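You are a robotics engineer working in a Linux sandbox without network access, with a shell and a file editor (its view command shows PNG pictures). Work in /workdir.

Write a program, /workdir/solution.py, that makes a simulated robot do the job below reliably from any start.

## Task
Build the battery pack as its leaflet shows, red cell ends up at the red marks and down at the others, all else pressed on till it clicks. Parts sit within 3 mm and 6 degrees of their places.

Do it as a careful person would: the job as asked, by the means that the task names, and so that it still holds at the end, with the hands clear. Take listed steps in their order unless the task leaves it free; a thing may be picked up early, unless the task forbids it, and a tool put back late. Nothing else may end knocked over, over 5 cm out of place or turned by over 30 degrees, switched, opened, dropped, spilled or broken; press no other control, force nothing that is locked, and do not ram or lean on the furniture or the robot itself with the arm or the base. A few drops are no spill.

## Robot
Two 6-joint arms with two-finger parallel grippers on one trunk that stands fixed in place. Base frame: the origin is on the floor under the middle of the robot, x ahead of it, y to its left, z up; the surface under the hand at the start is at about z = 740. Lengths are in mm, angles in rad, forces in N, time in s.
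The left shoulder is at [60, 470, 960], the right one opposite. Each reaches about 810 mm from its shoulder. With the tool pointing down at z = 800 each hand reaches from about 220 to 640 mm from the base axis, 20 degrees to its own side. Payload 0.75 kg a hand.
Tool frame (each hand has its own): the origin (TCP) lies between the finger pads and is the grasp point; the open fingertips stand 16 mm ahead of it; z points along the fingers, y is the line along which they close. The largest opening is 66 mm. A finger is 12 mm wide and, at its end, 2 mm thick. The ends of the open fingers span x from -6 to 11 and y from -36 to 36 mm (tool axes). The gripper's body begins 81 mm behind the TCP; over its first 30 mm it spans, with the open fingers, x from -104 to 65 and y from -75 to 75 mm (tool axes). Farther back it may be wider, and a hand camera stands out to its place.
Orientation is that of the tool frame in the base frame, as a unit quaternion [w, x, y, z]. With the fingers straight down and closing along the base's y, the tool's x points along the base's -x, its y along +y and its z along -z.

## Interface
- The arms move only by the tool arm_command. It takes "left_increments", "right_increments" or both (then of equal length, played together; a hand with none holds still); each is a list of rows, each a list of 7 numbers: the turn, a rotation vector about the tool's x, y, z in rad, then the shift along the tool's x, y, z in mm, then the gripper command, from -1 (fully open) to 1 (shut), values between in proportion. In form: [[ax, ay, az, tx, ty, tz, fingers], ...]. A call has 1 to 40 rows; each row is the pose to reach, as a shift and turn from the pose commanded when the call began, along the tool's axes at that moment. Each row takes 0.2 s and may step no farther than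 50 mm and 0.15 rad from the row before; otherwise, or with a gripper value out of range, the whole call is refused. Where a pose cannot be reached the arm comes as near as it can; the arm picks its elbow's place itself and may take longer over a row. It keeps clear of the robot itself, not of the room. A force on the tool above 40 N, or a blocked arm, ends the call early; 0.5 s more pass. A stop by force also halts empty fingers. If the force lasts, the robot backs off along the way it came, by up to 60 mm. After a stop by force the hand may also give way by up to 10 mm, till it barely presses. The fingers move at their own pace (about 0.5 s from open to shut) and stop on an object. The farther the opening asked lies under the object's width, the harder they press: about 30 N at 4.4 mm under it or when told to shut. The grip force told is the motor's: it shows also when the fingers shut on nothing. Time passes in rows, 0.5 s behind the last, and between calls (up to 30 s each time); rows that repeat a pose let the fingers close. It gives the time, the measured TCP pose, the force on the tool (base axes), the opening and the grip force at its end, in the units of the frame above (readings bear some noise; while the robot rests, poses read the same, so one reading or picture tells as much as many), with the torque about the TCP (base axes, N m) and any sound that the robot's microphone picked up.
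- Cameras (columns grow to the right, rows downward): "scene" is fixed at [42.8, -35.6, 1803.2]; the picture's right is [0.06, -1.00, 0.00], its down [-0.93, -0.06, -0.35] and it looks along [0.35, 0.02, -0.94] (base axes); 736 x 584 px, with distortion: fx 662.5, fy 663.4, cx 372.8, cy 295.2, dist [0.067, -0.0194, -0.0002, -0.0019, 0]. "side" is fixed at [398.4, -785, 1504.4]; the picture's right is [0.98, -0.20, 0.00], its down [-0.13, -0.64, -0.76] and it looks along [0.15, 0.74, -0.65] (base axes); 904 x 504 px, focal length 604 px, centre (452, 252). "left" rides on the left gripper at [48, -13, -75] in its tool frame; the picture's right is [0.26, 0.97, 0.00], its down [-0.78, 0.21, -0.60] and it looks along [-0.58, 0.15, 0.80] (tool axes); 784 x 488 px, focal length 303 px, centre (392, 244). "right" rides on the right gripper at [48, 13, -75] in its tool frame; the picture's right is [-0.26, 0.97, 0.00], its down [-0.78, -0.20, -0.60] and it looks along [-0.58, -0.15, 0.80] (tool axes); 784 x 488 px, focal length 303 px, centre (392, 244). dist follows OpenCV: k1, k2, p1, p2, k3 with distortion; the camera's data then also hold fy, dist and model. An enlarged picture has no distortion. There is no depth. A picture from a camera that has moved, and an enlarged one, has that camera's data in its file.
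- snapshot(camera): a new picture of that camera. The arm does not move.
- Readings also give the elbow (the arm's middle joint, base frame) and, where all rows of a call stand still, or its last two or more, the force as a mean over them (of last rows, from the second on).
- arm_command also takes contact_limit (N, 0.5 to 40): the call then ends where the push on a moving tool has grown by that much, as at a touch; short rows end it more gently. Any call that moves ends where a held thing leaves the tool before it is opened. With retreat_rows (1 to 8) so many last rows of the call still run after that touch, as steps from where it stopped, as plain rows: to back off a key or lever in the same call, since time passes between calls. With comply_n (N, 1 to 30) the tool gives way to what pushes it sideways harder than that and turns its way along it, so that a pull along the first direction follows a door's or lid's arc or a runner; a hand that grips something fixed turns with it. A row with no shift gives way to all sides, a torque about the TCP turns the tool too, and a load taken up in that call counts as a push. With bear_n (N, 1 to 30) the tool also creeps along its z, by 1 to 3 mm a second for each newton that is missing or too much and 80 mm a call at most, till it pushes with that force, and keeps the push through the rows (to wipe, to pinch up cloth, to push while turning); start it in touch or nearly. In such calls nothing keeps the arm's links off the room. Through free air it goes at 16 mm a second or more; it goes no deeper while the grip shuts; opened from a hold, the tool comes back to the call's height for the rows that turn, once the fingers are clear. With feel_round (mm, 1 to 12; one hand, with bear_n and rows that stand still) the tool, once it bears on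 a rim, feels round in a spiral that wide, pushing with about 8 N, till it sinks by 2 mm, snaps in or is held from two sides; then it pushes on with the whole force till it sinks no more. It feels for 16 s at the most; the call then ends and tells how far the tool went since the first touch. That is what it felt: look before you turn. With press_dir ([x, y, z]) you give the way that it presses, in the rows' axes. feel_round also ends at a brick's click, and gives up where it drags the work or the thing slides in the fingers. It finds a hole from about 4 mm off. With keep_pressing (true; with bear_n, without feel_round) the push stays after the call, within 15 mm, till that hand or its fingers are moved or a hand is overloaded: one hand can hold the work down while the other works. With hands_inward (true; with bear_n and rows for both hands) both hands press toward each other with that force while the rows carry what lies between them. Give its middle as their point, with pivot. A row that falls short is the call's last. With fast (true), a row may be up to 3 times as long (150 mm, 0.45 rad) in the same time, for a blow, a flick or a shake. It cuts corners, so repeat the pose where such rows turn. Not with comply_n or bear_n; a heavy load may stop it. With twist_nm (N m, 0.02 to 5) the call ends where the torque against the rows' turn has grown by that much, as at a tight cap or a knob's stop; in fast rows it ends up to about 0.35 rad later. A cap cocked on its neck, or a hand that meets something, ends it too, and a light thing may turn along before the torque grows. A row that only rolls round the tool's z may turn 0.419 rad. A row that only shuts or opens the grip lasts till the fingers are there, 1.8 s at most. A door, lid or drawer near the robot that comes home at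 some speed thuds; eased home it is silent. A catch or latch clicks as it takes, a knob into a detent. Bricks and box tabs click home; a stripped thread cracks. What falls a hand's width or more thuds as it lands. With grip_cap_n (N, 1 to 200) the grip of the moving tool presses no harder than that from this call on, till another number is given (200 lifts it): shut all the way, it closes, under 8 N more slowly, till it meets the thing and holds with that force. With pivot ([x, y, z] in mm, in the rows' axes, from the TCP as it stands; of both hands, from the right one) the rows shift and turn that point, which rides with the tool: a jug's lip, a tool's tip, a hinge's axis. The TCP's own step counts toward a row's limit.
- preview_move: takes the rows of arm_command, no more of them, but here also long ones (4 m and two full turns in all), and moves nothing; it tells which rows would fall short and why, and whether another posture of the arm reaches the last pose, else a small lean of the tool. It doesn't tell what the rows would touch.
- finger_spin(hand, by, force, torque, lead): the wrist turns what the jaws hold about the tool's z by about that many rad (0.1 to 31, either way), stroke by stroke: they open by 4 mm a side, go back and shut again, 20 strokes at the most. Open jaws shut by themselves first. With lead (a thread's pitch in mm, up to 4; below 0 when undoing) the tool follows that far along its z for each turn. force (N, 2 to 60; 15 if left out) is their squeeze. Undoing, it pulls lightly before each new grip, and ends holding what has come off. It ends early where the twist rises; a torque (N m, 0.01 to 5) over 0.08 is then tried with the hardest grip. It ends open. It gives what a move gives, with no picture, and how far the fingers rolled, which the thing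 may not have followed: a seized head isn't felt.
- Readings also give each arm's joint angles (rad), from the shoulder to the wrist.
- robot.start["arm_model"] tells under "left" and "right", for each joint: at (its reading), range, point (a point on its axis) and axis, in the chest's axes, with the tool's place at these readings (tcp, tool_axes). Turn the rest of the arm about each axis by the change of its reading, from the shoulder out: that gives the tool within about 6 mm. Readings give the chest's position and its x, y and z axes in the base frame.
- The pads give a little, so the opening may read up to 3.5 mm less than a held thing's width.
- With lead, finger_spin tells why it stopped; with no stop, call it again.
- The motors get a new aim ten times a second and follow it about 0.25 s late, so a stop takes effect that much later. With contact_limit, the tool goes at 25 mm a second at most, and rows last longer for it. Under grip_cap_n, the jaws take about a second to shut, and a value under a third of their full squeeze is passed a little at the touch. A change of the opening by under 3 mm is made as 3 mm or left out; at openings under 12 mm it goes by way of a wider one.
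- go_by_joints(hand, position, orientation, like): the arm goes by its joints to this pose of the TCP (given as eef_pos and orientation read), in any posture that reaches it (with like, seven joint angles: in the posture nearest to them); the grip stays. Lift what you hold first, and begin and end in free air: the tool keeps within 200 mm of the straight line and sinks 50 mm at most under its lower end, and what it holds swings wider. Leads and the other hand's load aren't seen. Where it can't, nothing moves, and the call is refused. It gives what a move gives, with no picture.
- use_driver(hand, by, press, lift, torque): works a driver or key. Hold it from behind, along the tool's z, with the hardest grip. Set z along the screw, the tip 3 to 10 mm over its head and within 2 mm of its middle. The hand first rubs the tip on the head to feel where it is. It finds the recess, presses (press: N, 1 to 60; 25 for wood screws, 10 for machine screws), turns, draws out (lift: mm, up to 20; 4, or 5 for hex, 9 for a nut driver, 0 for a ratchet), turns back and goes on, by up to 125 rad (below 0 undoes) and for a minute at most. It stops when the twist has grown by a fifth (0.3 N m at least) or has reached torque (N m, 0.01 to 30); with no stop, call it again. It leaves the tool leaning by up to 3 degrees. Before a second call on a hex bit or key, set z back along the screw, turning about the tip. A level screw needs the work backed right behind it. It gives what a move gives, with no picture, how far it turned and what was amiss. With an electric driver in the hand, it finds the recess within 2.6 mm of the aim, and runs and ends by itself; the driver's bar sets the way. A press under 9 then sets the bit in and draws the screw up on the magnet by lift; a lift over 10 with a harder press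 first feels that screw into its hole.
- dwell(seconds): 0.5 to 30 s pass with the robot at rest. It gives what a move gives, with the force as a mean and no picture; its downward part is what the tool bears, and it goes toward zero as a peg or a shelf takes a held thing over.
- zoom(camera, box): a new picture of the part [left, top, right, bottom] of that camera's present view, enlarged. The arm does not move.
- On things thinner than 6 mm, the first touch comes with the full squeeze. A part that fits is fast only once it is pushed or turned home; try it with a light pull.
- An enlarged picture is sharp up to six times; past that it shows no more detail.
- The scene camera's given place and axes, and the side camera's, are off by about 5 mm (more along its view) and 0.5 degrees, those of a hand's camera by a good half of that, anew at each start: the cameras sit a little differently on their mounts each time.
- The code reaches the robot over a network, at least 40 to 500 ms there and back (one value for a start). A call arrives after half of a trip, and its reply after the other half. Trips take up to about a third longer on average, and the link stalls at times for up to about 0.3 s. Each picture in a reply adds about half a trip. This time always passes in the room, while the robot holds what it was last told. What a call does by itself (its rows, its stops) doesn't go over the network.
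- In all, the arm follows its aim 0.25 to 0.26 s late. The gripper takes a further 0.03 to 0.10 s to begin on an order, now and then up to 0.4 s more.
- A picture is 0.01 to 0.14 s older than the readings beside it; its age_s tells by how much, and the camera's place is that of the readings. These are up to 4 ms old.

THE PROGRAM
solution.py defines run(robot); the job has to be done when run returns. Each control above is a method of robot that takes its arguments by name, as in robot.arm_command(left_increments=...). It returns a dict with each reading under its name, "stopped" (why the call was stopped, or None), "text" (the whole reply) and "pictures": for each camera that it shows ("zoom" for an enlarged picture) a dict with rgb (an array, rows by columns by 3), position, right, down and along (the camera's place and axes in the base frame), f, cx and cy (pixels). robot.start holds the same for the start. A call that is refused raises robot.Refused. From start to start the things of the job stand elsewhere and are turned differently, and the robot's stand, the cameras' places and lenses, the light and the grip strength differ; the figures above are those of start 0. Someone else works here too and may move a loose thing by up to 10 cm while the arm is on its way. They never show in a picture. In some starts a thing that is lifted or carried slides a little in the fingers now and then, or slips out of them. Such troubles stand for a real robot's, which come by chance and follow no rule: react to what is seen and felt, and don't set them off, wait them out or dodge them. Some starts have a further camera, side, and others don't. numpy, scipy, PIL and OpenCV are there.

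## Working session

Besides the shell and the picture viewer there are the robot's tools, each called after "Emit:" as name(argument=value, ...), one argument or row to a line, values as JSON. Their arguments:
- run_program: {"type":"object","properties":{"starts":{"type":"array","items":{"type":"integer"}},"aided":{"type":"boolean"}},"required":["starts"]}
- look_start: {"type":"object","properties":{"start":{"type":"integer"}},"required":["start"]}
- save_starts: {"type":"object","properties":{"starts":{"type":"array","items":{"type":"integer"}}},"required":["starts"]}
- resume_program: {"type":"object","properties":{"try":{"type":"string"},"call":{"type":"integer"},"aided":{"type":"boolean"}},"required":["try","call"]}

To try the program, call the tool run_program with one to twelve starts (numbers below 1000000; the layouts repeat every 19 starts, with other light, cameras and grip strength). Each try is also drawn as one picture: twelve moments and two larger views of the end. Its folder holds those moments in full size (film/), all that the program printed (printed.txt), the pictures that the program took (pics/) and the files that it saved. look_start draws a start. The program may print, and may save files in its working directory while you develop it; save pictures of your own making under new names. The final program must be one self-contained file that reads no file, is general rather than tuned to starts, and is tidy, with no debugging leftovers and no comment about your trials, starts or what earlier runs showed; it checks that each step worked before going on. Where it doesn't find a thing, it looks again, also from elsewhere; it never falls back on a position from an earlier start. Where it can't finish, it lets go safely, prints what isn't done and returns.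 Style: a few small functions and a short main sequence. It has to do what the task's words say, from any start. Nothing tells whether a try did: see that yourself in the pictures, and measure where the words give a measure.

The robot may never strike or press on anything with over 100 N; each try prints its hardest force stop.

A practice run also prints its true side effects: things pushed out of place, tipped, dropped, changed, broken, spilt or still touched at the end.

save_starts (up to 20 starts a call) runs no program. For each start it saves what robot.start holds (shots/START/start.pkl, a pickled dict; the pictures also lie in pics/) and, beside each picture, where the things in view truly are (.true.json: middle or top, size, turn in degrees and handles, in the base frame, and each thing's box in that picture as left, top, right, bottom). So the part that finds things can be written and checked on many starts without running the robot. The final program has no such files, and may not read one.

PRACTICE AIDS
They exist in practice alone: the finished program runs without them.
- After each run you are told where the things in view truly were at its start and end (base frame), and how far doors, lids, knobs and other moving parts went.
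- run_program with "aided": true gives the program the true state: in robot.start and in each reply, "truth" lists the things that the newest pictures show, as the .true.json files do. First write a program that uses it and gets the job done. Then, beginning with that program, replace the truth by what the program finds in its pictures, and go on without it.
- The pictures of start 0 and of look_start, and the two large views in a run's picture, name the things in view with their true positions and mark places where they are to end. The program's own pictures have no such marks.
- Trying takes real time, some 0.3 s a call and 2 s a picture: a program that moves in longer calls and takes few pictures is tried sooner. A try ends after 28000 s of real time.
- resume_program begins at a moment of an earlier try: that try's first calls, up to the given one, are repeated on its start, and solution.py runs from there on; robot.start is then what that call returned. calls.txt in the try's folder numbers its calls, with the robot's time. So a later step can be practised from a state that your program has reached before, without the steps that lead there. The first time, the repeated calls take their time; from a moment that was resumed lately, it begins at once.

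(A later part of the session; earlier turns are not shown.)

```bash
cd /workdir; wc -l src/*.py dev/head.py; cat mk.sh; cat src/a_geom.py src/b_fit.py
```

```text
  160 src/a_geom.py
  180 src/b_fit.py
   98 src/c_parts.py
  197 src/d_scene.py
  319 src/e_arm.py
  126 src/f_plan.py
  182 src/g_job.py
  230 src/h_work.py
   77 dev/head.py
 1569 total
cd /workdir; cat src/*.py dev/head.py dev/$1.py > solution.py; python -m py_compile solution.py
import copy
import functools
import itertools

import cv2
import numpy as np
from scipy.linalg import block_diag
from scipy.optimize import least_squares
from scipy.spatial import cKDTree
from scipy.spatial.transform import Rotation

# ---------------------------------------------------------------- poses (mm, rad)

X, Y, Z = np.eye(3)
DEG = np.pi / 180
norm = np.linalg.norm


def pose(turn=(0, 0, 0), at=(0, 0, 0)):
    """A 4x4 pose from a rotation vector or matrix and a position."""
    turn = np.asarray(turn, float)
    T = np.eye(4)
    T[:3, :3] = cv2.Rodrigues(turn)[0] if turn.ndim == 1 else turn
    T[:3, 3] = at
    return T


def shift(x=0, y=0, z=0):
    return pose(at=(x, y, z))


def inv(T):
    return pose(T[:3, :3].T, -T[:3, :3].T @ T[:3, 3])


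def apply(T, points):
    return np.asarray(points, float) @ T[:3, :3].T + T[:3, 3]


def twist(T):
    """Rotation vector and position of a pose, as six numbers."""
    return np.r_[Rotation.from_matrix(T[:3, :3]).as_rotvec(), T[:3, 3]]


def untwist(v):
    return pose(v[:3], v[3:])


def adjoint(T):
    """The matrix that takes a small twist from the pose's own axes into the outer ones."""
    R = T[:3, :3]
    return np.block([[R, 0 * R], [np.cross(T[:3, 3], R.T).T, R]])


def unit(v):
    return v / (norm(v, axis=-1, keepdims=True) + 1e-12)


# ---------------------------------------------------------------- shapes

class Shape:
    """Convex solids (corners, planes, colour), and short pieces of the edges that a camera may see on them.

    A row of edges holds middle, direction, the two faces' normals, length and whether
    the edge shows on the outline only (0), always (1) or off the outline only (2).
    """

    def __init__(self, edges, solids=()):
        self.edges, self.solids = edges, list(solids)

    def __add__(self, other):
        return Shape(np.vstack([self.edges, other.edges]), self.solids + other.solids)

    def at(self, T):
        edges = self.edges.copy()
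        edges[:, :12] = (edges[:, :12].reshape(-1, 3) @ T[:3, :3].T).reshape(-1, 12)
        edges[:, :3] += T[:3, 3]
        return Shape(edges, [(apply(T, corners), planes @ inv(T), colour) for corners, planes, colour in self.solids])

    def dyed(self, colour):
        return Shape(self.edges, [(corners, planes, colour) for corners, planes, _ in self.solids])

    def corners(self):
        return np.vstack([corners for corners, _, _ in self.solids])


NOTHING = Shape(np.zeros((0, 14)))


def cut(a, b, n1, n2, crisp):
    """Edges from a to b, cut into pieces of about 2.5 mm."""
    length = norm(b - a, axis=1)
    count = np.ceil(length / 2.513).astype(int)
    i = np.repeat(np.arange(len(a)), count)
    t = np.concatenate([(np.arange(n) + .5) / n for n in count])[:, None]
    return np.c_[a[i] + t * (b - a)[i], unit(b - a)[i], n1[i], n2[i], length[i] / count[i], crisp[i]]


def rect(w, d, z, r=0):
    """A rectangle at height z, its corners rounded by r."""
    arc = np.array([0, 30, 60, 90] if r else [0]) * DEG
    return np.array([[sx * (w / 2 - r) + r * np.cos(a + k * np.pi / 2),
                      sy * (d / 2 - r) + r * np.sin(a + k * np.pi / 2), z]
                     for k, (sx, sy) in enumerate([(1, 1), (-1, 1), (-1, -1), (1, -1)]) for a in arc])


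def circle(diameter, z, n=24):
    a = np.arange(n) * 2 * np.pi / n
    return np.c_[diameter / 2 * np.cos(a), diameter / 2 * np.sin(a), np.full(n, z)]


def solid(*rings):
    """The convex solid through these rings, listed from the bottom up."""
    v = np.array(rings)
    nxt = np.roll(v, -1, 1)
    side = unit(np.cross(nxt[1:] - v[:-1], v[1:] - nxt[:-1]))
    cap = np.broadcast_to(Z, v[:1].shape)
    faces = np.concatenate([-cap, side, cap])
    a, b, n1, n2 = (np.concatenate(pair).reshape(-1, 3) for pair in (
        (v, v[:-1]), (nxt, v[1:]), (faces[:-1], side), (faces[1:], np.roll(side, 1, 1))))
    normals = np.vstack([side.reshape(-1, 3), -Z, Z])
    corners = v.reshape(-1, 3)
    planes = np.c_[normals, -(corners @ normals.T).max(0)]
    return Shape(cut(a, b, n1, n2, (n1 * n2).sum(1) < .75), [(corners, planes, None)])


def box(w, d, z0, z1, r=0):
    if not r:
        return solid(rect(w, d, z0), rect(w, d, z1))
    steps = [(r * (1 - np.sin(a)), r * (1 - np.cos(a))) for a in np.array([10, 45, 90]) * DEG]
    heights = [(i, z0 + h) for i, h in steps] + [(i, z1 - h) for i, h in steps[::-1]]
    creases = box(w - .58 * r, d - .58 * r, z0 + .29 * r, z1 - .29 * r).edges
    creases[:, 13] = 2
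    return solid(*[rect(w - 2 * i, d - 2 * i, z, r - i) for i, z in heights]) + Shape(creases)


def rod(*levels, n=24):
    """A round solid from (diameter, height) pairs."""
    return solid(*[circle(diameter, z, n) for diameter, z in levels])


def mark(ring):
    """The outline of a hole or a print on a face that looks up."""
    up = np.broadcast_to(Z, ring.shape)
    return Shape(cut(ring, np.roll(ring, -1, 0), up, up, np.ones(len(ring))))


def row(shape, *places):
    return sum((shape.at(shift(*place)) for place in places), NOTHING)


def hidden(points, eye, solids, grow=-.15):
    """Which points have one of the solids between them and the eye."""
    out = np.zeros(len(points), bool)
    for _, planes, _ in solids:
        here = points @ planes[:, :3].T + planes[:, 3] - grow
        slope = planes[:, :3] @ eye + planes[:, 3] - grow - here
        t = -here / np.where(abs(slope) < 1e-9, 1e-9, slope)
        out |= np.where(slope < 0, t, 0).max(1).clip(0) < np.where(slope >= 0, t, 1).min(1).clip(None, 1)
    return out


# ---------------------------------------------------------------- fitting shapes to pictures

class View:
    """A picture, its camera's pose, and what may stand in the way."""

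    def __init__(self, picture, T=None, screen=NOTHING):
        self.rgb, self.f = picture["rgb"], picture["f"]
        self.centre = np.array([picture["cx"], picture["cy"]]) - .5
        self.size = np.array(self.rgb.shape[1::-1])
        self.T = camera_pose(picture) if T is None else T
        self.screen = screen
        self.tone = cv2.GaussianBlur(np.log(self.rgb.astype(np.float32) + 25), (0, 0), 1.0)

    def around(self, point, radius):
        """The part of the view within so many millimetres of a point."""
        uv, r = self.project(point), radius * self.scale(point)
        low = (uv - r).clip(0, self.size - 16).astype(int)
        high = (uv + r).clip(low + 16, self.size).astype(int)
        cx, cy = self.centre + .5 - low
        return View(dict(rgb=self.rgb[low[1]:high[1], low[0]:high[0]], f=self.f, cx=cx, cy=cy), self.T, self.screen)

    def project(self, points):
        local = apply(inv(self.T), points)
        return local[..., :2] / local[..., 2:].clip(1) * self.f + self.centre

    def cast(self, uv, height):
        """Where the rays through these pixels meet a level plane."""
        uv = np.asarray(uv, float)
        rays = np.concatenate([(uv - self.centre) / self.f, np.ones_like(uv[..., :1])], -1) @ self.T[:3, :3].T
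        return self.T[:3, 3] + rays * (height - self.T[2, 3]) / rays[..., 2:]

    def scale(self, point):
        """Pixels per millimetre at a point."""
        return self.f / max(apply(inv(self.T), point)[2], 1)

    def paint(self, shape):
        """For each pixel, the number of the shape's solid that it shows, or -1."""
        canvas = np.full(self.size[::-1], -1, np.int16)
        for i in np.argsort([corners[:, 2].max() for corners, _, _ in shape.solids]):
            hull = cv2.convexHull(self.project(shape.solids[i][0]).clip(-9999, 9999).astype(np.float32))
            cv2.fillConvexPoly(canvas, hull.round().astype(np.int32), int(i))
        return canvas

    def edges(self, shape, T, screen=NOTHING):
        """The edge pieces in sight: point on the shape, pixel, normal, length in pixels."""
        e, eye = shape.edges, apply(inv(T), self.T[:3, 3])
        sight = unit(eye - e[:, :3])
        a, b = (sight * e[:, 6:9]).sum(1), (sight * e[:, 9:12]).sum(1)
        e = e[((a * b < 0) & (e[:, 13] < 2)) | ((e[:, 13] > 0) & (np.minimum(a, b) > .1 * e[:, 13]))]
        uv = self.project(apply(T, e[:, :3]))
        along = self.project(apply(T, e[:, :3] + e[:, 3:6] * e[:, 12:13])) - uv
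        keep = ((uv > 3) & (uv < self.size - 4)).all(1)
        keep[keep] = ~hidden(e[keep, :3], eye, shape.solids)
        keep[keep] = ~hidden(apply(T, e[keep, :3]), self.T[:3, 3], self.screen.solids + screen.solids, .1)
        return e[keep, :3], uv[keep], unit(along[keep]) @ [[0, 1], [-1, 0]], norm(along[keep], axis=1)

    def nearest_edge(self, uv, normal, length, reach):
        """How far along each normal the likeliest edge lies, and how clear it is (0 to 1)."""
        steps = np.arange(-np.ceil(reach) - 2, np.ceil(reach) + 3)
        across = uv[:, None] + steps[:, None] * normal[:, None]
        along = (normal @ [[0, -1], [1, 0]] * length[:, None])[:, None]
        profile = sum(cv2.remap(self.tone, (across + k * along).astype(np.float32), None, cv2.INTER_LINEAR,
                                borderMode=cv2.BORDER_REPLICATE) for k in np.linspace(-.4, .4, 5)) / 5
        slope = norm(profile[:, 2:] - profile[:, :-2], axis=2)
        before, peak, after = slope[:, :-2], slope[:, 1:-1], slope[:, 2:]
        clear = peak ** 2 / (peak ** 2 + .1 ** 2) * (peak >= np.maximum(before, after))
        offset = steps[2:-2] + ((before - after) / np.minimum(before - 2 * peak + after, -1e-6) / 2).clip(-1, 1)
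        best = (clear * peak ** .25 * np.exp(-(offset / reach) ** 2)).argmax(1)
        rows = np.arange(len(uv))
        return offset[rows, best], clear[rows, best]

    def edge_maps(self, shrink):
        """How clearly an edge with each of eight normals shows, in a picture so much smaller."""
        tone = cv2.resize(self.tone, None, fx=1 / shrink, fy=1 / shrink, interpolation=cv2.INTER_AREA)
        gx, gy = (cv2.Sobel(tone, cv2.CV_32F, i, 1 - i) / 4 for i in (1, 0))
        xx, xy, yy = ((a * b).sum(2) for a, b in ((gx, gx), (gx, gy), (gy, gy)))
        maps = [((xx - yy) * np.cos(2 * a) + 2 * xy * np.sin(2 * a) - .4 * (xx + yy)).clip(0) / (xx + yy + .02)
                for a in np.arange(8) * np.pi / 8]
        return [cv2.GaussianBlur(m.astype(np.float32), (0, 0), 1.0) for m in maps]


def camera_pose(picture):
    axes = np.c_[picture["right"], picture["down"], picture["along"]]
    return pose(Rotation.from_matrix(axes).as_matrix(), picture["position"])


def spread(turn, slide, axes=np.eye(3)):
    """Information matrix for a pose known to so many degrees and millimetres about and along these axes."""
    A = np.kron(np.eye(2), axes)
    return A @ np.diag(1 / np.r_[np.ones(3) * turn * DEG, np.ones(3) * slide] ** 2) @ A.T


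def own_axes(info, T):
    A = np.kron(np.eye(2), T[:3, :3])
    return A.T @ info @ A


class Match:
    """The edge pieces of a shape, paired with the edges that a view shows within some millimetres of them."""

    def __init__(self, view, shape, T, reach, screen=NOTHING):
        self.view, (self.points, uv, self.normal, self.length) = view, view.edges(shape, T, screen)
        if len(uv):
            self.scale = view.scale(apply(T, self.points.mean(0)))
            self.reach = max(reach * self.scale, 2.5)
            offset, self.clear = view.nearest_edge(uv, self.normal, self.length, self.reach)
            self.target = (uv * self.normal).sum(1) + offset

    def weigh(self, T):
        """What the pairs tell of a pose: information, pull, length of edges met and of all edges."""
        if len(self.points) < 6:
            return np.zeros((6, 6)), np.zeros(6), 0, 1e-6
        local, normal, sigma = inv(self.view.T) @ T, self.normal, .4 + .1 * self.scale
        p = apply(local, self.points)
        miss = self.target - (self.view.project(apply(T, self.points)) * normal).sum(1)
        grad = np.c_[normal, -(normal * p[:, :2]).sum(1) / p[:, 2]] * self.view.f / p[:, 2:] @ local[:3, :3]
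        J, met = np.c_[np.cross(self.points, grad), grad], self.clear * self.length
        w = met / self.scale / 5 / sigma ** 2 / (1 + (miss / (.4 * self.reach)) ** 2) ** 2
        return J.T @ (J * w[:, None]), J.T @ (miss * w), (met * np.exp(-(miss / (2 * sigma)) ** 2)).sum(), self.length.sum()


def refine(views, shape, T, prior, info, reaches=(2.5, 1.6, 1, .6, .4)):
    """Pull a shape's pose onto the edges in the views. Gives pose, share of edges found, information."""
    info = own_axes(info, prior)
    for reach in reaches:
        matches = [Match(view, shape, T, reach) for view in views]
        for _ in range(3):
            seen, pull, met, total = map(sum, zip(*(match.weigh(T) for match in matches)))
            T = T @ untwist(np.linalg.solve(seen + info, pull - info @ twist(inv(prior) @ T)))
    return T, met / total, seen


def best_fit(fits):
    return max(fits, key=lambda fit: fit[1])


def line_up(views, pair, priors):
    """Fit two things to views from several places; all cameras but the first may be a little off.

    Priors hold a pose and an information matrix for each thing. Gives the shares of their edges found.
    """
    free = pair + views[1:]
    priors = priors + [(view.T, spread(.25, 1)) for view in views[1:]]
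    infos, slots = [own_axes(info, T) for T, info in priors], np.eye(6 * len(free)).reshape(len(free), 6, -1)
    for reach in (1.6, 1, .6, .4):
        matches = {(i, k): Match(view, thing.kind.shape, thing.T, reach, pair[1 - i].shape())
                   for i, thing in enumerate(pair) for k, view in enumerate(views)}
        for _ in range(3):
            known, lengths = block_diag(*infos), np.zeros((2, 2))
            pulls = -known @ np.concatenate([twist(inv(T) @ item.T) for item, (T, _) in zip(free, priors)])
            for (i, k), match in matches.items():
                seen, pull, met, total = match.weigh(pair[i].T)
                A = slots[i] - (k > 0) * adjoint(inv(pair[i].T) @ views[k].T) @ slots[k + 1]
                known, pulls, lengths[i] = known + A.T @ seen @ A, pulls + A.T @ pull, lengths[i] + (met, total)
            for item, step in zip(free, np.linalg.solve(known, pulls).reshape(-1, 6)):
                item.T = item.T @ untwist(step)
    return lengths[:, 0] / lengths[:, 1]


def sweep(view, shape, guesses, radius, count):
    """Slide each guessed pose across the picture by up to radius; gives the best (score, pose) pairs."""
    middle = shape.edges[:, :3].mean(0)
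    scale = view.scale(apply(guesses[0], middle))
    shrink = max(scale / 2, 1)
    r = int(radius * scale / shrink) + 1
    maps = [np.pad(m, r + 1) for m in view.edge_maps(shrink)]
    results = []
    for T in guesses:
        _, uv, normal, length = view.edges(shape, T)
        kinds = np.round(np.arctan2(normal[:, 1], normal[:, 0]) * 8 / np.pi).astype(int) % 8
        score = np.zeros((2 * r + 1, 2 * r + 1), np.float32)
        for (u, v), kind, w in zip(np.round((uv + .5) / shrink + .5).astype(int), kinds, length.astype(np.float32)):
            score += w * maps[kind][v:v + 2 * r + 1, u:u + 2 * r + 1]
        score /= length.sum() + 10 * scale
        tops = np.argwhere(score >= cv2.dilate(score, np.ones((5, 5))))
        for v, u in tops[np.argsort(-score[tuple(tops.T)])[:count]]:
            results.append((score[v, u], pose(at=view.T[:3, :2] @ [u - r, v - r] * shrink / scale) @ T))
    return sorted(results, key=lambda pair: -pair[0])[:count]
```

```bash
cd /workdir; cat src/c_parts.py src/d_scene.py
```

```text
# ---------------------------------------------------------------- the parts

TABLE, MAT = 740, 751
TIP = np.array([3.6, 0, 16])  # middle of the fingertips' edge, in the tool frame
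UPRIGHT, ON_HEAD = np.eye(4), pose(X * np.pi)
ON_X, ON_Y = pose(Y * np.pi / 2), pose(X * np.pi / 2)


class Kind:
    """A kind of part: its shape, how it can lie, the turns that leave it alike, and how it can be held.

    A pinch is a point between two faces, their normal and their distance.
    Lead is how far the part goes into its seat, leeway how far off it may meet it, drop how high
    over it it may be let go, and stand how high the tray holds it.
    """

    def __init__(self, name, shape, colour, rests, turns=1, pinches=(), lead=0, leeway=1, drop=0, stand=0):
        self.name, self.shape, self.colour, self.rests = name, shape, colour, rests
        self.lead, self.leeway, self.drop, self.stand = lead, leeway, drop, stand
        self.stable = [rest for rest in rests if abs(rest[2, 2]) < .5 or turns != 2]
        self.corners = shape.corners()
        self.middle = (self.corners.min(0) + self.corners.max(0)) / 2
        self.size = np.ptp(self.corners, axis=0)
        self.turns = np.array([pose(Z * 2 * np.pi * k / turns) for k in range(turns)])
        grips = []
        for (point, axis, width), pitch, side, depth in itertools.product(
                pinches, np.arange(0, 360, 7.5) * DEG, (1, -1), (5, 2.5, 0, -2)):
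            ahead = pose(axis * pitch)[:3, :3] @ np.roll(axis, 1)
            R = np.c_[np.cross(side * axis, ahead), side * axis, ahead]
            grips.append((pose(R, point + depth * ahead - R @ TIP), width, depth))
        self.grips, self.widths, self.depths = (np.array([grip[i] for grip in grips]) for i in range(3))
        self.merits = self.depths / 10

    def held_by(self, grips, widths, merits):
        """The same kind with other grips."""
        kind = copy.copy(self)
        kind.grips, kind.widths, kind.merits = np.array(grips), np.array(widths), np.array(merits)
        return kind

    def askew(self, T):
        """The same kind with all grips that catch a part lying at T, also those that meet it off square."""
        top, sets = apply(T, self.corners)[:, 2].max(), []
        pivots = np.array([pose(at=TIP - depth * Z) for depth in self.depths])
        for a, b in itertools.product(np.arange(-30, 31, 10) * DEG, repeat=2):
            grips, off = self.grips @ pivots @ pose((a, 0, b)) @ np.linalg.inv(pivots), np.hypot(a, b)
            up = T[2] @ grips
            upper_tip = up @ np.r_[TIP, 1] + abs(up[:, 1]) * self.widths / 2
            keep = (up[:, 2] < -.2) & (abs(up[:, 1]) < .4) & (upper_tip < top - 2) & (off < 37 * DEG)
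            sets.append((grips[keep], self.widths[keep] + 2 * round(6 * off), self.merits[keep] - 2.5 * off))
        return self.held_by(*map(np.concatenate, zip(*sets)))

    def nearest_turn(self, T, like):
        """Of the poses that look the same as T, the one nearest to another."""
        poses = T @ self.turns
        return poses[(poses[:, :3, :3] * like[:3, :3]).sum((1, 2)).argmax()]

    def lying(self, turn, x, y, ground):
        """The pose with this turn that has its middle over (x, y) and rests on the ground."""
        middle = apply(turn, self.middle)
        return shift(x - middle[0], y - middle[1], ground - apply(turn, self.corners)[:, 2].min()) @ turn


def plug(name, colour, size, pins, extra=NOTHING, rests=(ON_X, ON_Y, UPRIGHT, ON_HEAD)):
    """A small block with pins under it."""
    w, d, h = size
    pinches = [(Z * h / 2, X, w), (Z * h / 2, Y, d), (Z * (h - 8) / 2, Z, h + 8)]
    return Kind(name, box(w, d, 0, h, 1).dyed(colour) + pins + extra, colour, rests, 2, pinches, 8, .6)


def blades(apart, width):
    blade = solid(rect(.5, .55 * width, -8), rect(1.2, width, -6), rect(1.2, width, 0))
    return row(blade, (apart / 2,), (-apart / 2,))


def socket(x, colour, apart, width):
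    return (box(21, 21, 1.6, 11.6).dyed(colour) + row(mark(rect(1.6, width, 11.6)), (apart / 2,), (-apart / 2,))).at(shift(x))


POSTS = (-57, 10), (57, -4)
HOLES = [(21 * i, y) for i in range(-2, 3) for y in (-10.5, 10.5)]
HOLDER = Kind("holder", box(130, 54, 0, 44, 3).dyed("black") + row(mark(circle(20.4, 44)), *HOLES)
              + row(mark(rect(8.75, 5, 44.2)), *[(21 * i, -23.25) for i in range(-2, 3)])
              + mark(rect(88.3, 14, 27.2)).at(shift(z=25.4) @ ON_Y)
              + row(rod((7.7, 44), (7.7, 70)) + rod((3.7, 70), (3.7, 76.8), (1, 80.8), n=12), *POSTS),
              "black", [UPRIGHT], 1, [(Z * 34, Y, 54)])
CELL = Kind("cell", rod((16.8, -32.5), (18.4, -31.7), (18.4, 22.6)).dyed("green") + mark(circle(13.2, 32.5)).at(ON_HEAD)
            + rod((18.5, 22.6), (18.5, 31.8), (16.9, 32.6)).dyed("red") + mark(circle(7.4, 32.7, 12)),
            "green", [UPRIGHT, ON_HEAD, ON_Y], 24, [(Z * z, X, 18.4) for z in (-22, 0, 22)], 40, drop=22)
BOARD = Kind("board", box(122, 43.8, 0, 1.6) + row(mark(circle(4.9, 1.6, 12)), *POSTS)
             + socket(-34, "yellow", 8.9, 5.5) + socket(0, "black", 12, 8.3) + socket(34, "white", 8, 4.4),
             "yellow", [UPRIGHT], 1, [(Z * 7.5, Y, 21)], 10.8, .8, stand=10)
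FUSE = plug("fuse", "yellow", (19, 10, 13), blades(8.8, 5.2))
BLOCK = plug("terminal block", "black", (26, 30, 21), blades(12, 8), row(mark(rect(2, 22.4, 21)), (-8,), (0,), (8,)))
GAUGE = plug("gauge", "white", (16, 24, 20), blades(8, 4.2), row(mark(rect(7.2, 3, 20)), *[(0, y) for y in (-6.9, -2.3, 2.3, 6.9)]))
BUTTON = plug("button", "black", (14, 22, 9), solid(rect(3.6, 9.6, -8), rect(6, 12, -6.8), rect(6, 12, 0)).dyed("black"))
LID = Kind("lid", box(130, 54, 0, 60).dyed("yellow") + row(box(80, 3.5, 60, 63.5), (0, 20.5), (0, -20.5))
           + mark(rect(28.7, 32.7, 60)) + row(mark(rect(18.7, 26.7, 60)), (34,)) + row(mark(rect(6.5, 12.3, 60)), (54,), (-54,)),
           "yellow", [UPRIGHT], 1, [(Z * 48, Y, 54)], 30)
# ---------------------------------------------------------------- the table, as the scene camera shows it

# log red/green, log blue/green and log brightness, each against the mat's, and their spreads
COLOURS = dict(mat=(0, 0, -.1, .09, .08, .3), wood=(.38, -.4, 0, .07, .09, .25), white=(.22, -.15, .48, .06, .07, .2),
               black=(.22, -.12, -.65, .06, .07, .45), yellow=(.38, -.88, .05, .12, .2, .4),
               green=(-.45, -.4, -.4, .25, .15, .35), red=(1.2, -.15, -.3, .35, .15, .35))
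GRID = np.stack(np.meshgrid(np.arange(170., 800, 2), np.arange(-520., 520, 2), indexing="ij"), -1)
TRUNK = np.float32(np.where(abs(GRID[..., 1]) < 370, 852 * (GRID[..., 0] < 180), 900 * (GRID[..., 0] < 190)))
RAIL, FIXTURE = 22, 20  # how high the tray's end rails and its rings and stands are, over the mat


def cell_of(points):
    """Where points lie in the grid of the height maps."""
    return ((np.asarray(points)[..., :2] - GRID[0, 0]) / 2 + .5).astype(int).clip(0, np.array(GRID.shape[:2]) - 1)


def heights_at(heights, points):
    at = cell_of(points)
    return heights[at[..., 0], at[..., 1]]


def with_shape(heights, shape):
    """A height map with a shape put on it."""
    heights = heights.copy()
    for corners, _, _ in shape.solids:
        layer = cv2.fillConvexPoly(np.zeros_like(heights), cv2.convexHull(cell_of(corners)[:, ::-1].astype(np.int32)),
                                   float(corners[:, 2].max()))
        np.maximum(heights, layer, out=heights)
    return heights


def grown(image, radius):
    return cv2.dilate(image, cv2.getStructuringElement(cv2.MORPH_ELLIPSE, (2 * radius + 1,) * 2))


def opened(mask, size):
    return cv2.morphologyEx(mask.astype(np.uint8), cv2.MORPH_OPEN, np.ones((size, size)))


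def hull_of(mask, least):
    """The convex hull round all patches of a mask that have so many pixels."""
    _, labels, stats, _ = cv2.connectedComponentsWithStats(mask)
    points = cv2.findNonZero(mask * (stats[labels, cv2.CC_STAT_AREA] >= least))
    return np.zeros_like(mask) if points is None else cv2.fillConvexPoly(np.zeros_like(mask), cv2.convexHull(points), 1)


def panorama(robot):
    """The work area in one picture, put together from enlarged ones."""
    whole = View(robot.snapshot(camera="scene")["pictures"]["scene"])
    uv = whole.project(list(itertools.product((220, 730), (-450, 450), (TABLE, TABLE + 80))))
    low, high, tile = uv.min(0).clip(0), uv.max(0).clip(None, whole.size), whole.size // 4
    counts = np.ceil((high - low - 6) / (tile - 6)).astype(int)
    corners = itertools.product(*(np.linspace(a, b, n).astype(int) for a, b, n in zip(low, high - tile, counts)))
    return stitch([robot.zoom(camera="scene", box=np.r_[corner, corner + tile].tolist())["pictures"]["zoom"]
                   for corner in corners])


def stitch(tiles):
    f = tiles[0]["f"]
    spans = np.array([(np.outer((0, 1), tile["rgb"].shape[1::-1]) - (tile["cx"], tile["cy"])) * f / tile["f"] for tile in tiles])
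    low = spans.min((0, 1))
    width, height = (spans.max((0, 1)) - low).astype(int)
    rgb = np.full((height, width, 3), 110, np.uint8)
    for tile, span in zip(tiles, spans):
        k = f / tile["f"]
        cv2.warpAffine(tile["rgb"], np.c_[k * np.eye(2), span[0] - low + (k - 1) / 2], (width, height), rgb,
                       cv2.INTER_LINEAR, cv2.BORDER_TRANSPARENT)
    return dict(tiles[0], rgb=rgb, cx=-low[0], cy=-low[1])


def colour_odds(rgb, mat):
    """For each colour, how likely each pixel has it."""
    tone = np.log((cv2.blur(rgb, (3, 3)) + np.float32(10)) / (np.float32(mat) + 10))
    traits = tone[..., 0] - tone[..., 1], tone[..., 2] - tone[..., 1], tone.mean(2).clip(-1)
    odds = {name: (1 + sum(((t - c[i]) / c[i + 3]) ** 2 for i, t in enumerate(traits)) / 6) ** -4 for name, c in COLOURS.items()}
    total = sum(odds.values()) + .005
    return {name: o / total for name, o in odds.items()}


def level(T):
    """The nearest pose that stands on the mat."""
    return pose(Z * twist(T)[2], (*T[:2, 3], MAT))


def shapes(things):
    return sum((thing.shape() for thing in things), NOTHING)


class Thing:
    def __init__(self, kind, T):
        self.kind, self.T = kind, T

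    def shape(self):
        return self.kind.shape.at(self.T)

    def middle(self):
        return apply(self.T, self.kind.middle)


class Survey:
    """One look over the table: the ground, the fixtures on it, and a search for parts."""

    def __init__(self, picture, correction):
        self.view = View(picture, correction @ camera_pose(picture))
        plan = self.plan(self.view.rgb, MAT).astype(float)
        self.mat_colour = np.median(plan[(plan[..., 2] > 1.15 * plan[..., 0]) & (plan[..., 1] > 1.1 * plan[..., 0])], 0)
        odds = colour_odds(self.plan(self.view.rgb, MAT), self.mat_colour)
        _, labels, stats, _ = cv2.connectedComponentsWithStats(opened(odds["mat"] > .6, 3))
        middle, size, angle = cv2.minAreaRect(GRID[labels == 1 + stats[1:, cv2.CC_STAT_AREA].argmax()].astype(np.float32))
        tray = pose(Z * (angle + 90 * (size[0] < size[1])) * DEG, (*middle, 0))
        self.ground = with_shape(np.full(GRID.shape[:2], TABLE, np.float32), box(max(size), min(size) + 4, 0, MAT).at(tray))
        rails = row(box(14, min(size) + 8, 0, MAT + RAIL), (max(size) / 2 + 6,), (-max(size) / 2 - 6,))
        wood = opened(colour_odds(self.plan(self.view.rgb, MAT + FIXTURE / 2), self.mat_colour)["wood"] > .5, 2)
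        wood = cv2.morphologyEx(wood, cv2.MORPH_CLOSE, np.ones((7, 7))) * (-grown(-self.ground, 10) == MAT)
        leaflet = hull_of(opened(odds["white"] > .5, 2) * (self.ground == TABLE) * (GRID[..., 0] > middle[0]), 400)
        self.fixed = with_shape(np.maximum(self.ground + FIXTURE * wood + 4 * np.cumsum(leaflet, 0, np.float32), TRUNK), rails.at(tray))
        dark = (odds["black"] + odds["mat"] > .4) & (self.ground == TABLE)
        self.table = (leaflet + opened(dark, 20) == 0) & (GRID[..., 0] > 240) & (abs(GRID[..., 1] - middle[1]) < max(size) / 2 + 110)
        self.odds = colour_odds(self.view.rgb, self.mat_colour)

    def plan(self, image, height):
        """The picture laid onto the grid at some height."""
        points = np.dstack([GRID, np.full(GRID.shape[:2], height)])
        return cv2.remap(cv2.blur(image, (3, 3)), self.view.project(points).astype(np.float32), None, cv2.INTER_LINEAR)

    def blobs(self, kind, taken, count):
        """The likeliest places of patches with the kind's colour and size."""
        patch = np.vstack([corners for corners, _, colour in kind.shape.solids if colour == kind.colour])
        size = np.sort(np.ptp(patch, axis=0))
        height = MAT + size[1] / 2
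        odds = -grown(-grown(self.plan(self.odds[kind.colour] * ~taken, height) * self.table, 1), 1)
        inner, outer = (cv2.blur(odds, (int(n) // 2 | 1,) * 2) for n in (.8 * size[1], 1.5 * size[2] + 10))
        score = inner - outer
        tops = np.argwhere((score >= grown(score, int(size[1] / 3))) & (score > .1))
        tops = tops[np.argsort(-score[tuple(tops.T)])[:count]]
        return [np.r_[GRID[i, j], height] for i, j in tops], patch.mean(0)

    def colour_match(self, thing, taken):
        """How well the picture has the thing's colours inside its outline, and not around it."""
        view, shape = self.view.around(thing.middle(), norm(thing.kind.size)), thing.shape()
        u, v = (self.view.centre - view.centre).round().astype(int)
        window = np.s_[v:v + view.size[1], u:u + view.size[0]]
        canvas, free = view.paint(shape), ~taken[window]
        shares = [self.odds[colour][window][(canvas == i) & free] for i, (_, _, colour) in enumerate(shape.solids) if colour]
        sizes = np.sqrt([share.size for share in shares]) + 1e-6
        inside = sum(share.sum() / size for share, size in zip(shares, sizes)) / sizes.sum()
        rim = (grown(np.uint8(canvas >= 0), 7) > grown(np.uint8(canvas >= 0), 2)) & free
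        return inside - self.odds[thing.kind.colour][window][rim].sum() / (rim.sum() + 1)

    def examine(self, kind, point, anchor, taken):
        """The best score and pose for a part whose anchor shows at this point."""
        view, results = self.view.around(point, norm(kind.size) + 15), []
        for rest in kind.rests:
            guesses = []
            for turn in yaws(kind, rest):
                T = kind.lying(turn, *point[:2], heights_at(self.ground, point) + kind.stand)
                at = apply(T, anchor)
                guesses.append(pose(at=view.cast(view.project(point), at[2]) - at) @ T)
            for T, quality in match_resting([view], kind, guesses, 5 + kind.size.max() / 3, 1):
                results.append((quality + self.colour_match(Thing(kind, T), taken), T))
        return max(results, key=lambda result: result[0])

    def find(self, kind, count, others):
        """Up to count parts of a kind that are not among the other things, the clearest first."""
        found, known = [], {}
        while len(found) < count:
            self.view.screen = shapes(others + found)
            taken = grown(self.view.paint(self.view.screen), 3) >= 0
            points, anchor = self.blobs(kind, taken, 8)
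            score, T = 0, None
            for point in map(tuple, points):
                if point not in known:
                    known[point] = self.examine(kind, np.array(point), anchor, taken)
                score, T = max((score, T), known[point], key=lambda result: result[0])
                if score > 1.2:
                    break
            if score < .7:
                break
            found.append(Thing(kind, T))
            known = {point: result for point, result in known.items() if norm(point - found[-1].middle()) > 60}
        return found


def yaws(kind, rest, step=0):
    """The turns about the vertical that a part lying this way may have, so many degrees apart."""
    alike = len(kind.turns) if abs(rest[2, 2]) > .9 else 1
    return [pose(Z * a) @ rest for a in np.arange(0, 2 * np.pi / alike, (step or (15 if kind.size.max() < 100 else 5)) * DEG)]


def match_resting(views, kind, guesses, radius, give):
    """Fit the best few guesses for a resting part; give is how unsure its height and tilt are."""
    results = []
    for _, T in sweep(views[0], kind.shape, guesses, radius, 3):
        middle, level = apply(T, kind.middle), apply(guesses[0], kind.middle)[2]
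        T = pose(at=views[0].cast(views[0].project(middle), level) - middle) @ T
        results.append(refine(views, kind.shape, T, T, spread(np.array([give, give, 10]), np.array([5, 5, give])))[:2])
    return results
```

```bash
cd /workdir; cat src/e_arm.py
```

```text
# ---------------------------------------------------------------- the arms

UPPER, FORE, WRIST = np.array([60., 0, 300]), 300, 199.7
LOW = np.array([-3.05, -1.81, .04, -3.05, -1.83, -3.05])
HIGH = np.array([3.05, 1.22, 3.1, 3.05, 2.19, 3.05])
FLANGE = ON_X[:3, :3]
STIFFNESS = np.array([100, 280, 250, 62, 100, 12])  # of the joints, N m per rad
SAG = .011  # how far the shoulder hangs under its aim, at most, on the way down
PATIENCE = 7  # how far the aim sinks without the tool before that counts as held up


def about(axis, angles):
    return Rotation.from_rotvec(np.multiply.outer(angles, axis).reshape(-1, 3)).as_matrix().reshape(np.shape(angles) + (3, 3))


def hand_pose(at, heading, lean, roll=0):
    """A tool that leans from straight down toward a heading; with no roll the camera is on its lower side."""
    return pose(about(Z, heading) @ about(Y, np.pi - lean) @ about(Z, roll), at)


def facing(point, heading, lean, roll, distance):
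    """A tool that points at a point from some way off; its camera then sees the point clear of the fingers."""
    return hand_pose(point, heading, lean, roll) @ shift(z=-distance)


def aimed(T, point):
    """A tool pose turned about the wrist till it points at a point."""
    wrist = apply(T, -WRIST * Z)
    return pose(np.cross(T[:3, 2], unit(point - wrist)), wrist) @ pose(at=-wrist) @ T


def fingers(width):
    def ring(z, x0, x1, y0, y1):
        return rect(x1 - x0, y1 - y0, z) + [(x0 + x1) / 2, (y0 + y1 + width) / 2, 0]
    middle = ring(-25, -18, 21, 3.8, 17.5)
    finger = solid(middle, ring(16, -1.4, 8.65, 0, 1.5)) + solid(ring(-76, -20, 20, 5, 26), ring(-48, -27, 27, 5, 27), middle)
    return finger + finger.at(np.diag([1, -1, 1, 1]))


def lattice(*spans):
    return np.array(list(itertools.product(*(np.linspace(a, b, 2 + int((b - a) / (8 if b == 75 else 20))) for a, b in spans))))


BODY = np.vstack([lattice((-20, 19), (-75, 75), (-99, -76)), lattice((-115, -38), (-22, 22), (-140, -97)),
                  lattice((35, 65), (-26, 26), (-93, -70)), lattice((-38, 38), (-35, 35), (-220, -135))])
HAND = np.vstack([BODY, fingers(66).corners()])
NARROW = 14  # the opening of a hand that looks


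class Arm:
    """One arm. Poses are true ones: the readings are corrected by what calibration found."""

    def __init__(self, robot, hand):
        self.robot, self.hand, self.side = robot, hand, 1 if hand == "left" else -1
        self.shoulder = np.array([60, 470 * self.side, 960])
        self.errors = np.zeros(12)  # of the joints' zeros, then of the camera's mount
        self.reply, self.opening, self.load, self.heard, self.halted = robot.start, 66, NOTHING, "", False
        self.aim = self.reading()
        self.mount = inv(self.aim) @ camera_pose(robot.start["pictures"][hand])
        self.lens = robot.start["pictures"][hand]
        self.home = hand_pose((290, 540 * self.side, 1000), 0, 0)

    def forward(self, q):
        q, s = np.moveaxis(q, -1, 0), -self.side
        upper = about(Z, s * q[0]) @ about(Y, q[1])
        fore = upper @ about(Y, q[2] - np.pi / 2)
        T = np.zeros(q.shape[1:] + (4, 4)) + np.eye(4)
        T[..., :3, :3] = fore @ about(X, s * q[3]) @ about(Y, q[4]) @ about(X, s * q[5]) @ FLANGE
        T[..., :3, 3] = self.shoulder + upper @ UPPER + FORE * fore[..., 0] + WRIST * T[..., :3, 2]
        return T

    def inverse(self, T):
        """Joint angles for tool poses, and by how many millimetres the arm could reach farther."""
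        wrist, s, upper = T[..., :3, 3] - WRIST * T[..., :3, 2] - self.shoulder, -self.side, norm(UPPER)
        far = norm(wrist, axis=-1)
        waist, rise = np.arctan2(wrist[..., 1], wrist[..., 0]), np.arcsin(wrist[..., 2] / far)
        up, down = (np.arccos(((a * a + far * far - b * b) / (2 * a * far)).clip(-1, 1)) for a, b in ((upper, FORE), (FORE, upper)))
        lift = np.arctan2(UPPER[2], UPPER[0]) - rise - up
        M = about(Y, rise - down) @ about(Z, -waist) @ T[..., :3, :3] @ FLANGE.T
        q = [s * waist, lift, down - rise - lift + np.pi / 2, s * np.arctan2(M[..., 1, 0], -M[..., 2, 0]),
             np.arccos(M[..., 0, 0].clip(-1, 1)), s * np.arctan2(M[..., 0, 1], M[..., 0, 2])]
        return np.stack(q, -1), upper + FORE - far

    def ease(self, T):
        """How far tool poses are from the arm's limits: 0 is just usable, 1 is comfortable."""
        q, spare = self.inverse(T)
        q = q - self.errors[:6]
        limits = np.minimum(q - LOW, HIGH - q).min(-1)
        return np.min([(spare - 6) / 35, (limits - .08) / .25, (q[..., 4] - .2) / .4], 0).clip(None, 1)

    def reading(self):
        w, x, y, z = self.reply[self.hand + "_orientation"]
        return pose(Rotation.from_quat([x, y, z, w]).as_matrix(), self.reply[self.hand + "_eef_pos"])

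    def joints(self):
        return np.delete(self.reply[self.hand + "_joint angles"], 2)

    def width(self):
        return self.reply[self.hand + "_width"]

    def corrected(self, reading, q):
        return reading @ inv(self.forward(q)) @ self.forward(q + self.errors[:6])

    def tool(self):
        return self.corrected(self.reading(), self.joints())

    def camera(self, picture, q):
        return self.corrected(camera_pose(picture) @ inv(self.mount), q) @ self.mount @ untwist(self.errors[6:])

    def look(self, point, radius):
        """An enlarged view of what is within some millimetres of a point."""
        whole = View(self.lens, self.tool() @ self.mount @ untwist(self.errors[6:]))
        half = (whole.size / whole.size[1] * max(radius * whole.scale(point) * 1.15, 41)).clip(None, whole.size / 2)
        middle = whole.project(point).clip(half, whole.size - half)
        frame = np.r_[middle - half, middle + half].astype(int).tolist()
        picture = self.robot.zoom(camera=self.hand, box=frame)["pictures"]["zoom"]
        view = View(picture, self.camera(picture, self.joints()), self.fingers())
        view.picture, view.tool = picture, view.T @ inv(self.mount @ untwist(self.errors[6:]))
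        return view

    def fingers(self):
        return fingers(self.width()).at(self.tool())

    def heading(self, point):
        return np.arctan2(*(point - self.shoulder)[1::-1])

    def swing(self, q, tries=3):
        """Go by the joints, in halves where the robot refuses the whole way."""
        T = self.forward(q)
        try:
            self.reply = self.robot.go_by_joints(
                hand=self.hand, position=T[:3, 3].tolist(), like=np.insert(q, 2, 0).tolist(),
                orientation=np.roll(Rotation.from_matrix(T[:3, :3]).as_quat(), 1).tolist())
        except self.robot.Refused:
            if not tries:
                raise Setback("the way is refused")
            self.swing((self.joints() + q) / 2, tries - 1)
            self.swing(q, tries - 1)
        self.halted = bool(self.reply["stopped"])
        self.aim = self.reading() if self.halted else T

    def travel(self, T, heights):
        """Go to a pose in free air, by way of a higher one where the height map asks for it."""
        start, end = self.joints() + self.errors[:6], self.inverse(T)[0]
        if norm(twist(inv(self.aim) @ self.forward(end - self.errors[:6]))) < 1e-3:
            return
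        points, heights = np.vstack([BODY, (fingers(self.opening) + self.load).corners()]), grown(heights, 8)
        for lift in (0, .1, .2, .3, .45):
            via = (start + end) / 2 - np.eye(6)[1] * lift
            room = clearance(self.forward(np.vstack([np.linspace(start, via, 12), np.linspace(via, end, 12)])), points, heights)
            if room.min() > min(25, room[0] - 3, room[-1] - 3):
                break
        for q in [via, end] if lift else [end]:
            self.swing(q - self.errors[:6])
            if self.halted:
                raise Setback(f"the {self.hand} arm was stopped on its way")

    def glide(self, aim, step=30, hold=0, **options):
        """Command a straight move of at most step millimetres a row, with the fingers at the set opening."""
        move = twist(inv(self.aim) @ aim)
        count = min(int(max(norm(move[:3]) / .12, norm(move[3:]) / step)) + 1, 40 - hold)
        rows = [[*(move * min(k / count, 1)).tolist(), 1 - self.opening / 33] for k in range(1, count + hold + 1)]
        self.reply = self.robot.arm_command(**{self.hand + "_increments": rows}, **options)
        self.halted = bool(self.reply["stopped"]) or "out of reach" in self.reply["text"]
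        self.aim = self.reading() if self.halted or "bear_n" in options else aim
        self.heard += self.reply["text"].partition("heard:")[2]
        return self.reply

    def move(self, T, step=30, **options):
        """Go straight to a pose, without making up for friction."""
        return self.glide(self.forward(self.inverse(T)[0] - self.errors[:6]), step, **options)

    def set_fingers(self, opening):
        self.opening = min(opening, 66)
        self.glide(self.aim, hold=2)

    def miss(self, T, point):
        return between(self.tool(), T, point)

    def levers(self, point):
        """How each joint turns the tool and shifts a point that rides with it."""
        poses = self.forward(self.joints() + self.errors[:6] + 1e-4 * np.eye(7)[:, :6])
        return np.array([between(poses[6], T, point) for T in poses[:6]]).T / 1e-4

    def bend(self, step):
        return self.glide(self.forward(self.inverse(self.aim)[0] + step), 10)

    def sink(self, miss, point, drop, rough):
        """One step down. Fine steps mend the side error with the wrist alone, which has the least friction."""
        levers = self.levers(point)
        step = np.linalg.solve(levers, np.r_[miss[:5] * rough, -drop])
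        slack = self.joints()[1] - self.inverse(self.aim)[0][1] - SAG
        if not rough and norm(miss[3:5]) > .5:
            step[3:] += np.linalg.lstsq(levers[:5, 3:] * np.c_[[20, 20, 20, 1, 1]], np.r_[0, 0, 0, .7 * miss[3:5]], rcond=None)[0]
        elif not rough and slack < .003:
            return self.glide(raised(self.aim, -drop), 10)
        step[1] += max(slack, 0)
        return self.bend(step)

    def lower(self, T, point=TIP, stop=0, gate=0, tolerance=.8):
        """Come down to some height over a pose, passing the gate's height only when well over the place.

        Gives the height left, which is more than asked where something holds the tool up.
        """
        waits = lost = 0
        for _ in range(50):
            miss = self.miss(T, point)
            left, side = -miss[5], norm(miss[3:5])
            if left < stop + (2 if stop > gate else .6) or lost > PATIENCE or self.halted:
                break
            ahead = left - gate if left > gate - 2 else 2 * left
            drop = min(max(ahead / 3, 2), left - stop + lost / 2, 20)
            if left < gate - 2 or lost > 4 and left < gate + 4:
                miss[:5] = 0
            elif left < gate + 4 and side > tolerance and waits < 8:
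                drop, waits = 0, waits + 1
            self.sink(miss, point, drop, left > gate + 18 or norm(miss[:3]) > 1.5 * DEG)
            sunk = left + self.miss(T, point)[5]
            lost = max(lost + drop - sunk, 0) / (1 + (sunk > 1))
        return -self.miss(T, point)[5]

    def press(self, point, most):
        """Push straight down, harder and harder, till something snaps."""
        pushed = np.zeros(6)
        for _ in range(most // 4):
            if "snap" in self.heard or self.halted:
                break
            step = -4 * self.levers(point)[5] / 1000 / STIFFNESS
            self.bend(step)
            pushed += step
        if pushed.any() and not self.halted:
            self.bend(-pushed)
        return "snap" in self.heard

    def rise(self, height):
        """Go straight up: the shoulder's friction is taken up first, so that the tool does not stray."""
        self.glide(self.forward(self.joints() - [0, .035, .008, 0, 0, 0]), 12)
        self.glide(raised(self.aim, height), 12)


def between(now, T, point):
    """The turn, and the shift of a point that rides along, from one pose to another."""
    return np.r_[twist(T @ inv(now))[:3], apply(T, point) - apply(now, point)]


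class Setback(Exception):
    """A step did not work out."""


def clearance(tools, points, heights):
    """For each tool pose, how high the lowest of its points is over a height map."""
    to_grid = np.diag([.5, .5, 1, 1]) @ shift(*-GRID[0, 0])
    rows, points = np.float32(to_grid @ tools), np.float32(np.c_[points, np.ones(len(points))].T)
    lowest = [np.zeros(0)]
    for k in range(0, len(rows), 256):
        i, j, z = (rows[k:k + 256, axis] @ points for axis in range(3))
        lowest.append((z - cv2.remap(heights, j, i, cv2.INTER_NEAREST, borderMode=cv2.BORDER_REPLICATE)).min(1))
    return np.concatenate(lowest)


def calibration_poses(arm, point, heights, count=8):
    """Poses that look at a point with the wrist turned in many ways."""
    poses = np.array([facing(point, arm.heading(point) + a * DEG, lean * DEG, roll * DEG, distance) for a, lean, roll, distance
                      in itertools.product((-50, -25, 0, 25, 50), (20, 35, 50, 65), range(0, 360, 45), (130, 170, 220))])
    poses = poses[(arm.ease(poses) > .2) & (clearance(poses, HAND, grown(heights, 25)) > 25)]
    joints = arm.inverse(poses)[0] * [1, 1, 1, 1, 2, 1]
    chosen = [joints[:, 5].argmin()]
    while len(chosen) < count:
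        chosen.append(norm(joints[:, None] - joints[chosen], axis=2).min(1).argmax())
    return poses[sorted(chosen, key=lambda i: joints[i, 5])]


class Shot:
    """Where one picture shows the holder, as seen from the camera."""

    def __init__(self, arm, holder):
        self.arm, self.view, self.q = arm, arm.look(holder.middle(), 75), arm.joints()
        guesses = sweep(self.view, HOLDER.shape, [holder.T @ pose(Z * a * DEG) for a in range(-8, 9, 2)], 50, 5)
        self.measure([G for _, G in guesses], (4, 3, 2, 1.5, 1, .6, .4))

    def measure(self, guesses, reaches):
        loose = spread(6, 20)
        T, self.quality, info = best_fit(refine([self.view], HOLDER.shape, G, G, loose, reaches) for G in guesses)
        self.seen = inv(self.view.T) @ T
        self.weight = np.linalg.cholesky(np.linalg.inv(np.linalg.inv(info + loose) + np.linalg.inv(spread(.12, .12)))).T

    def miss(self, T):
        return twist(inv(self.arm.camera(self.view.picture, self.q) @ self.seen) @ T)

    def look_again(self, T):
        self.view.T = self.arm.camera(self.view.picture, self.q)
        self.measure([T, self.view.T @ self.seen], (1.5, 1, .6, .4))


def calibrate(arms, holder, heights):
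    """Find each arm's joint and camera errors, and the holder's true pose, from many views of the holder."""
    shots = []
    for arm in arms:
        for T in calibration_poses(arm, holder.middle(), heights):
            arm.travel(T, heights)
            shots.append(Shot(arm, holder))
        arm.travel(arm.home, heights)
    first, x = level(holder.T), np.zeros(27)
    sigma = np.r_[np.tile(np.r_[np.array([.6, .6, .6, 2, 2, 2.5, .3, .3, .3]) * DEG, 2.5, 2.5, 5], 2), 2 * DEG, 15, 15]

    def residuals(x):
        arms[0].errors, arms[1].errors, (yaw, dx, dy) = np.split(x * sigma, [12, 24])
        holder.T = first @ pose(Z * yaw, (dx, dy, 0))
        return np.concatenate([shot.weight @ shot.miss(holder.T) for shot in shots if shot.quality > .5] + [x])

    for loss in ("linear", "soft_l1", "soft_l1"):
        x = least_squares(residuals, x, loss=loss, f_scale=2, max_nfev=50).x
        residuals(x)
        for shot in shots:
            shot.look_again(holder.T)
    for arm in arms:
        if sum(shot.arm is arm and shot.quality > .5 and norm(shot.miss(holder.T)[3:]) < 2 for shot in shots) < 6:
            arms[0].errors = arms[1].errors = np.zeros(12)
            raise Setback(f"the {arm.hand} camera's views of the holder disagree")
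```

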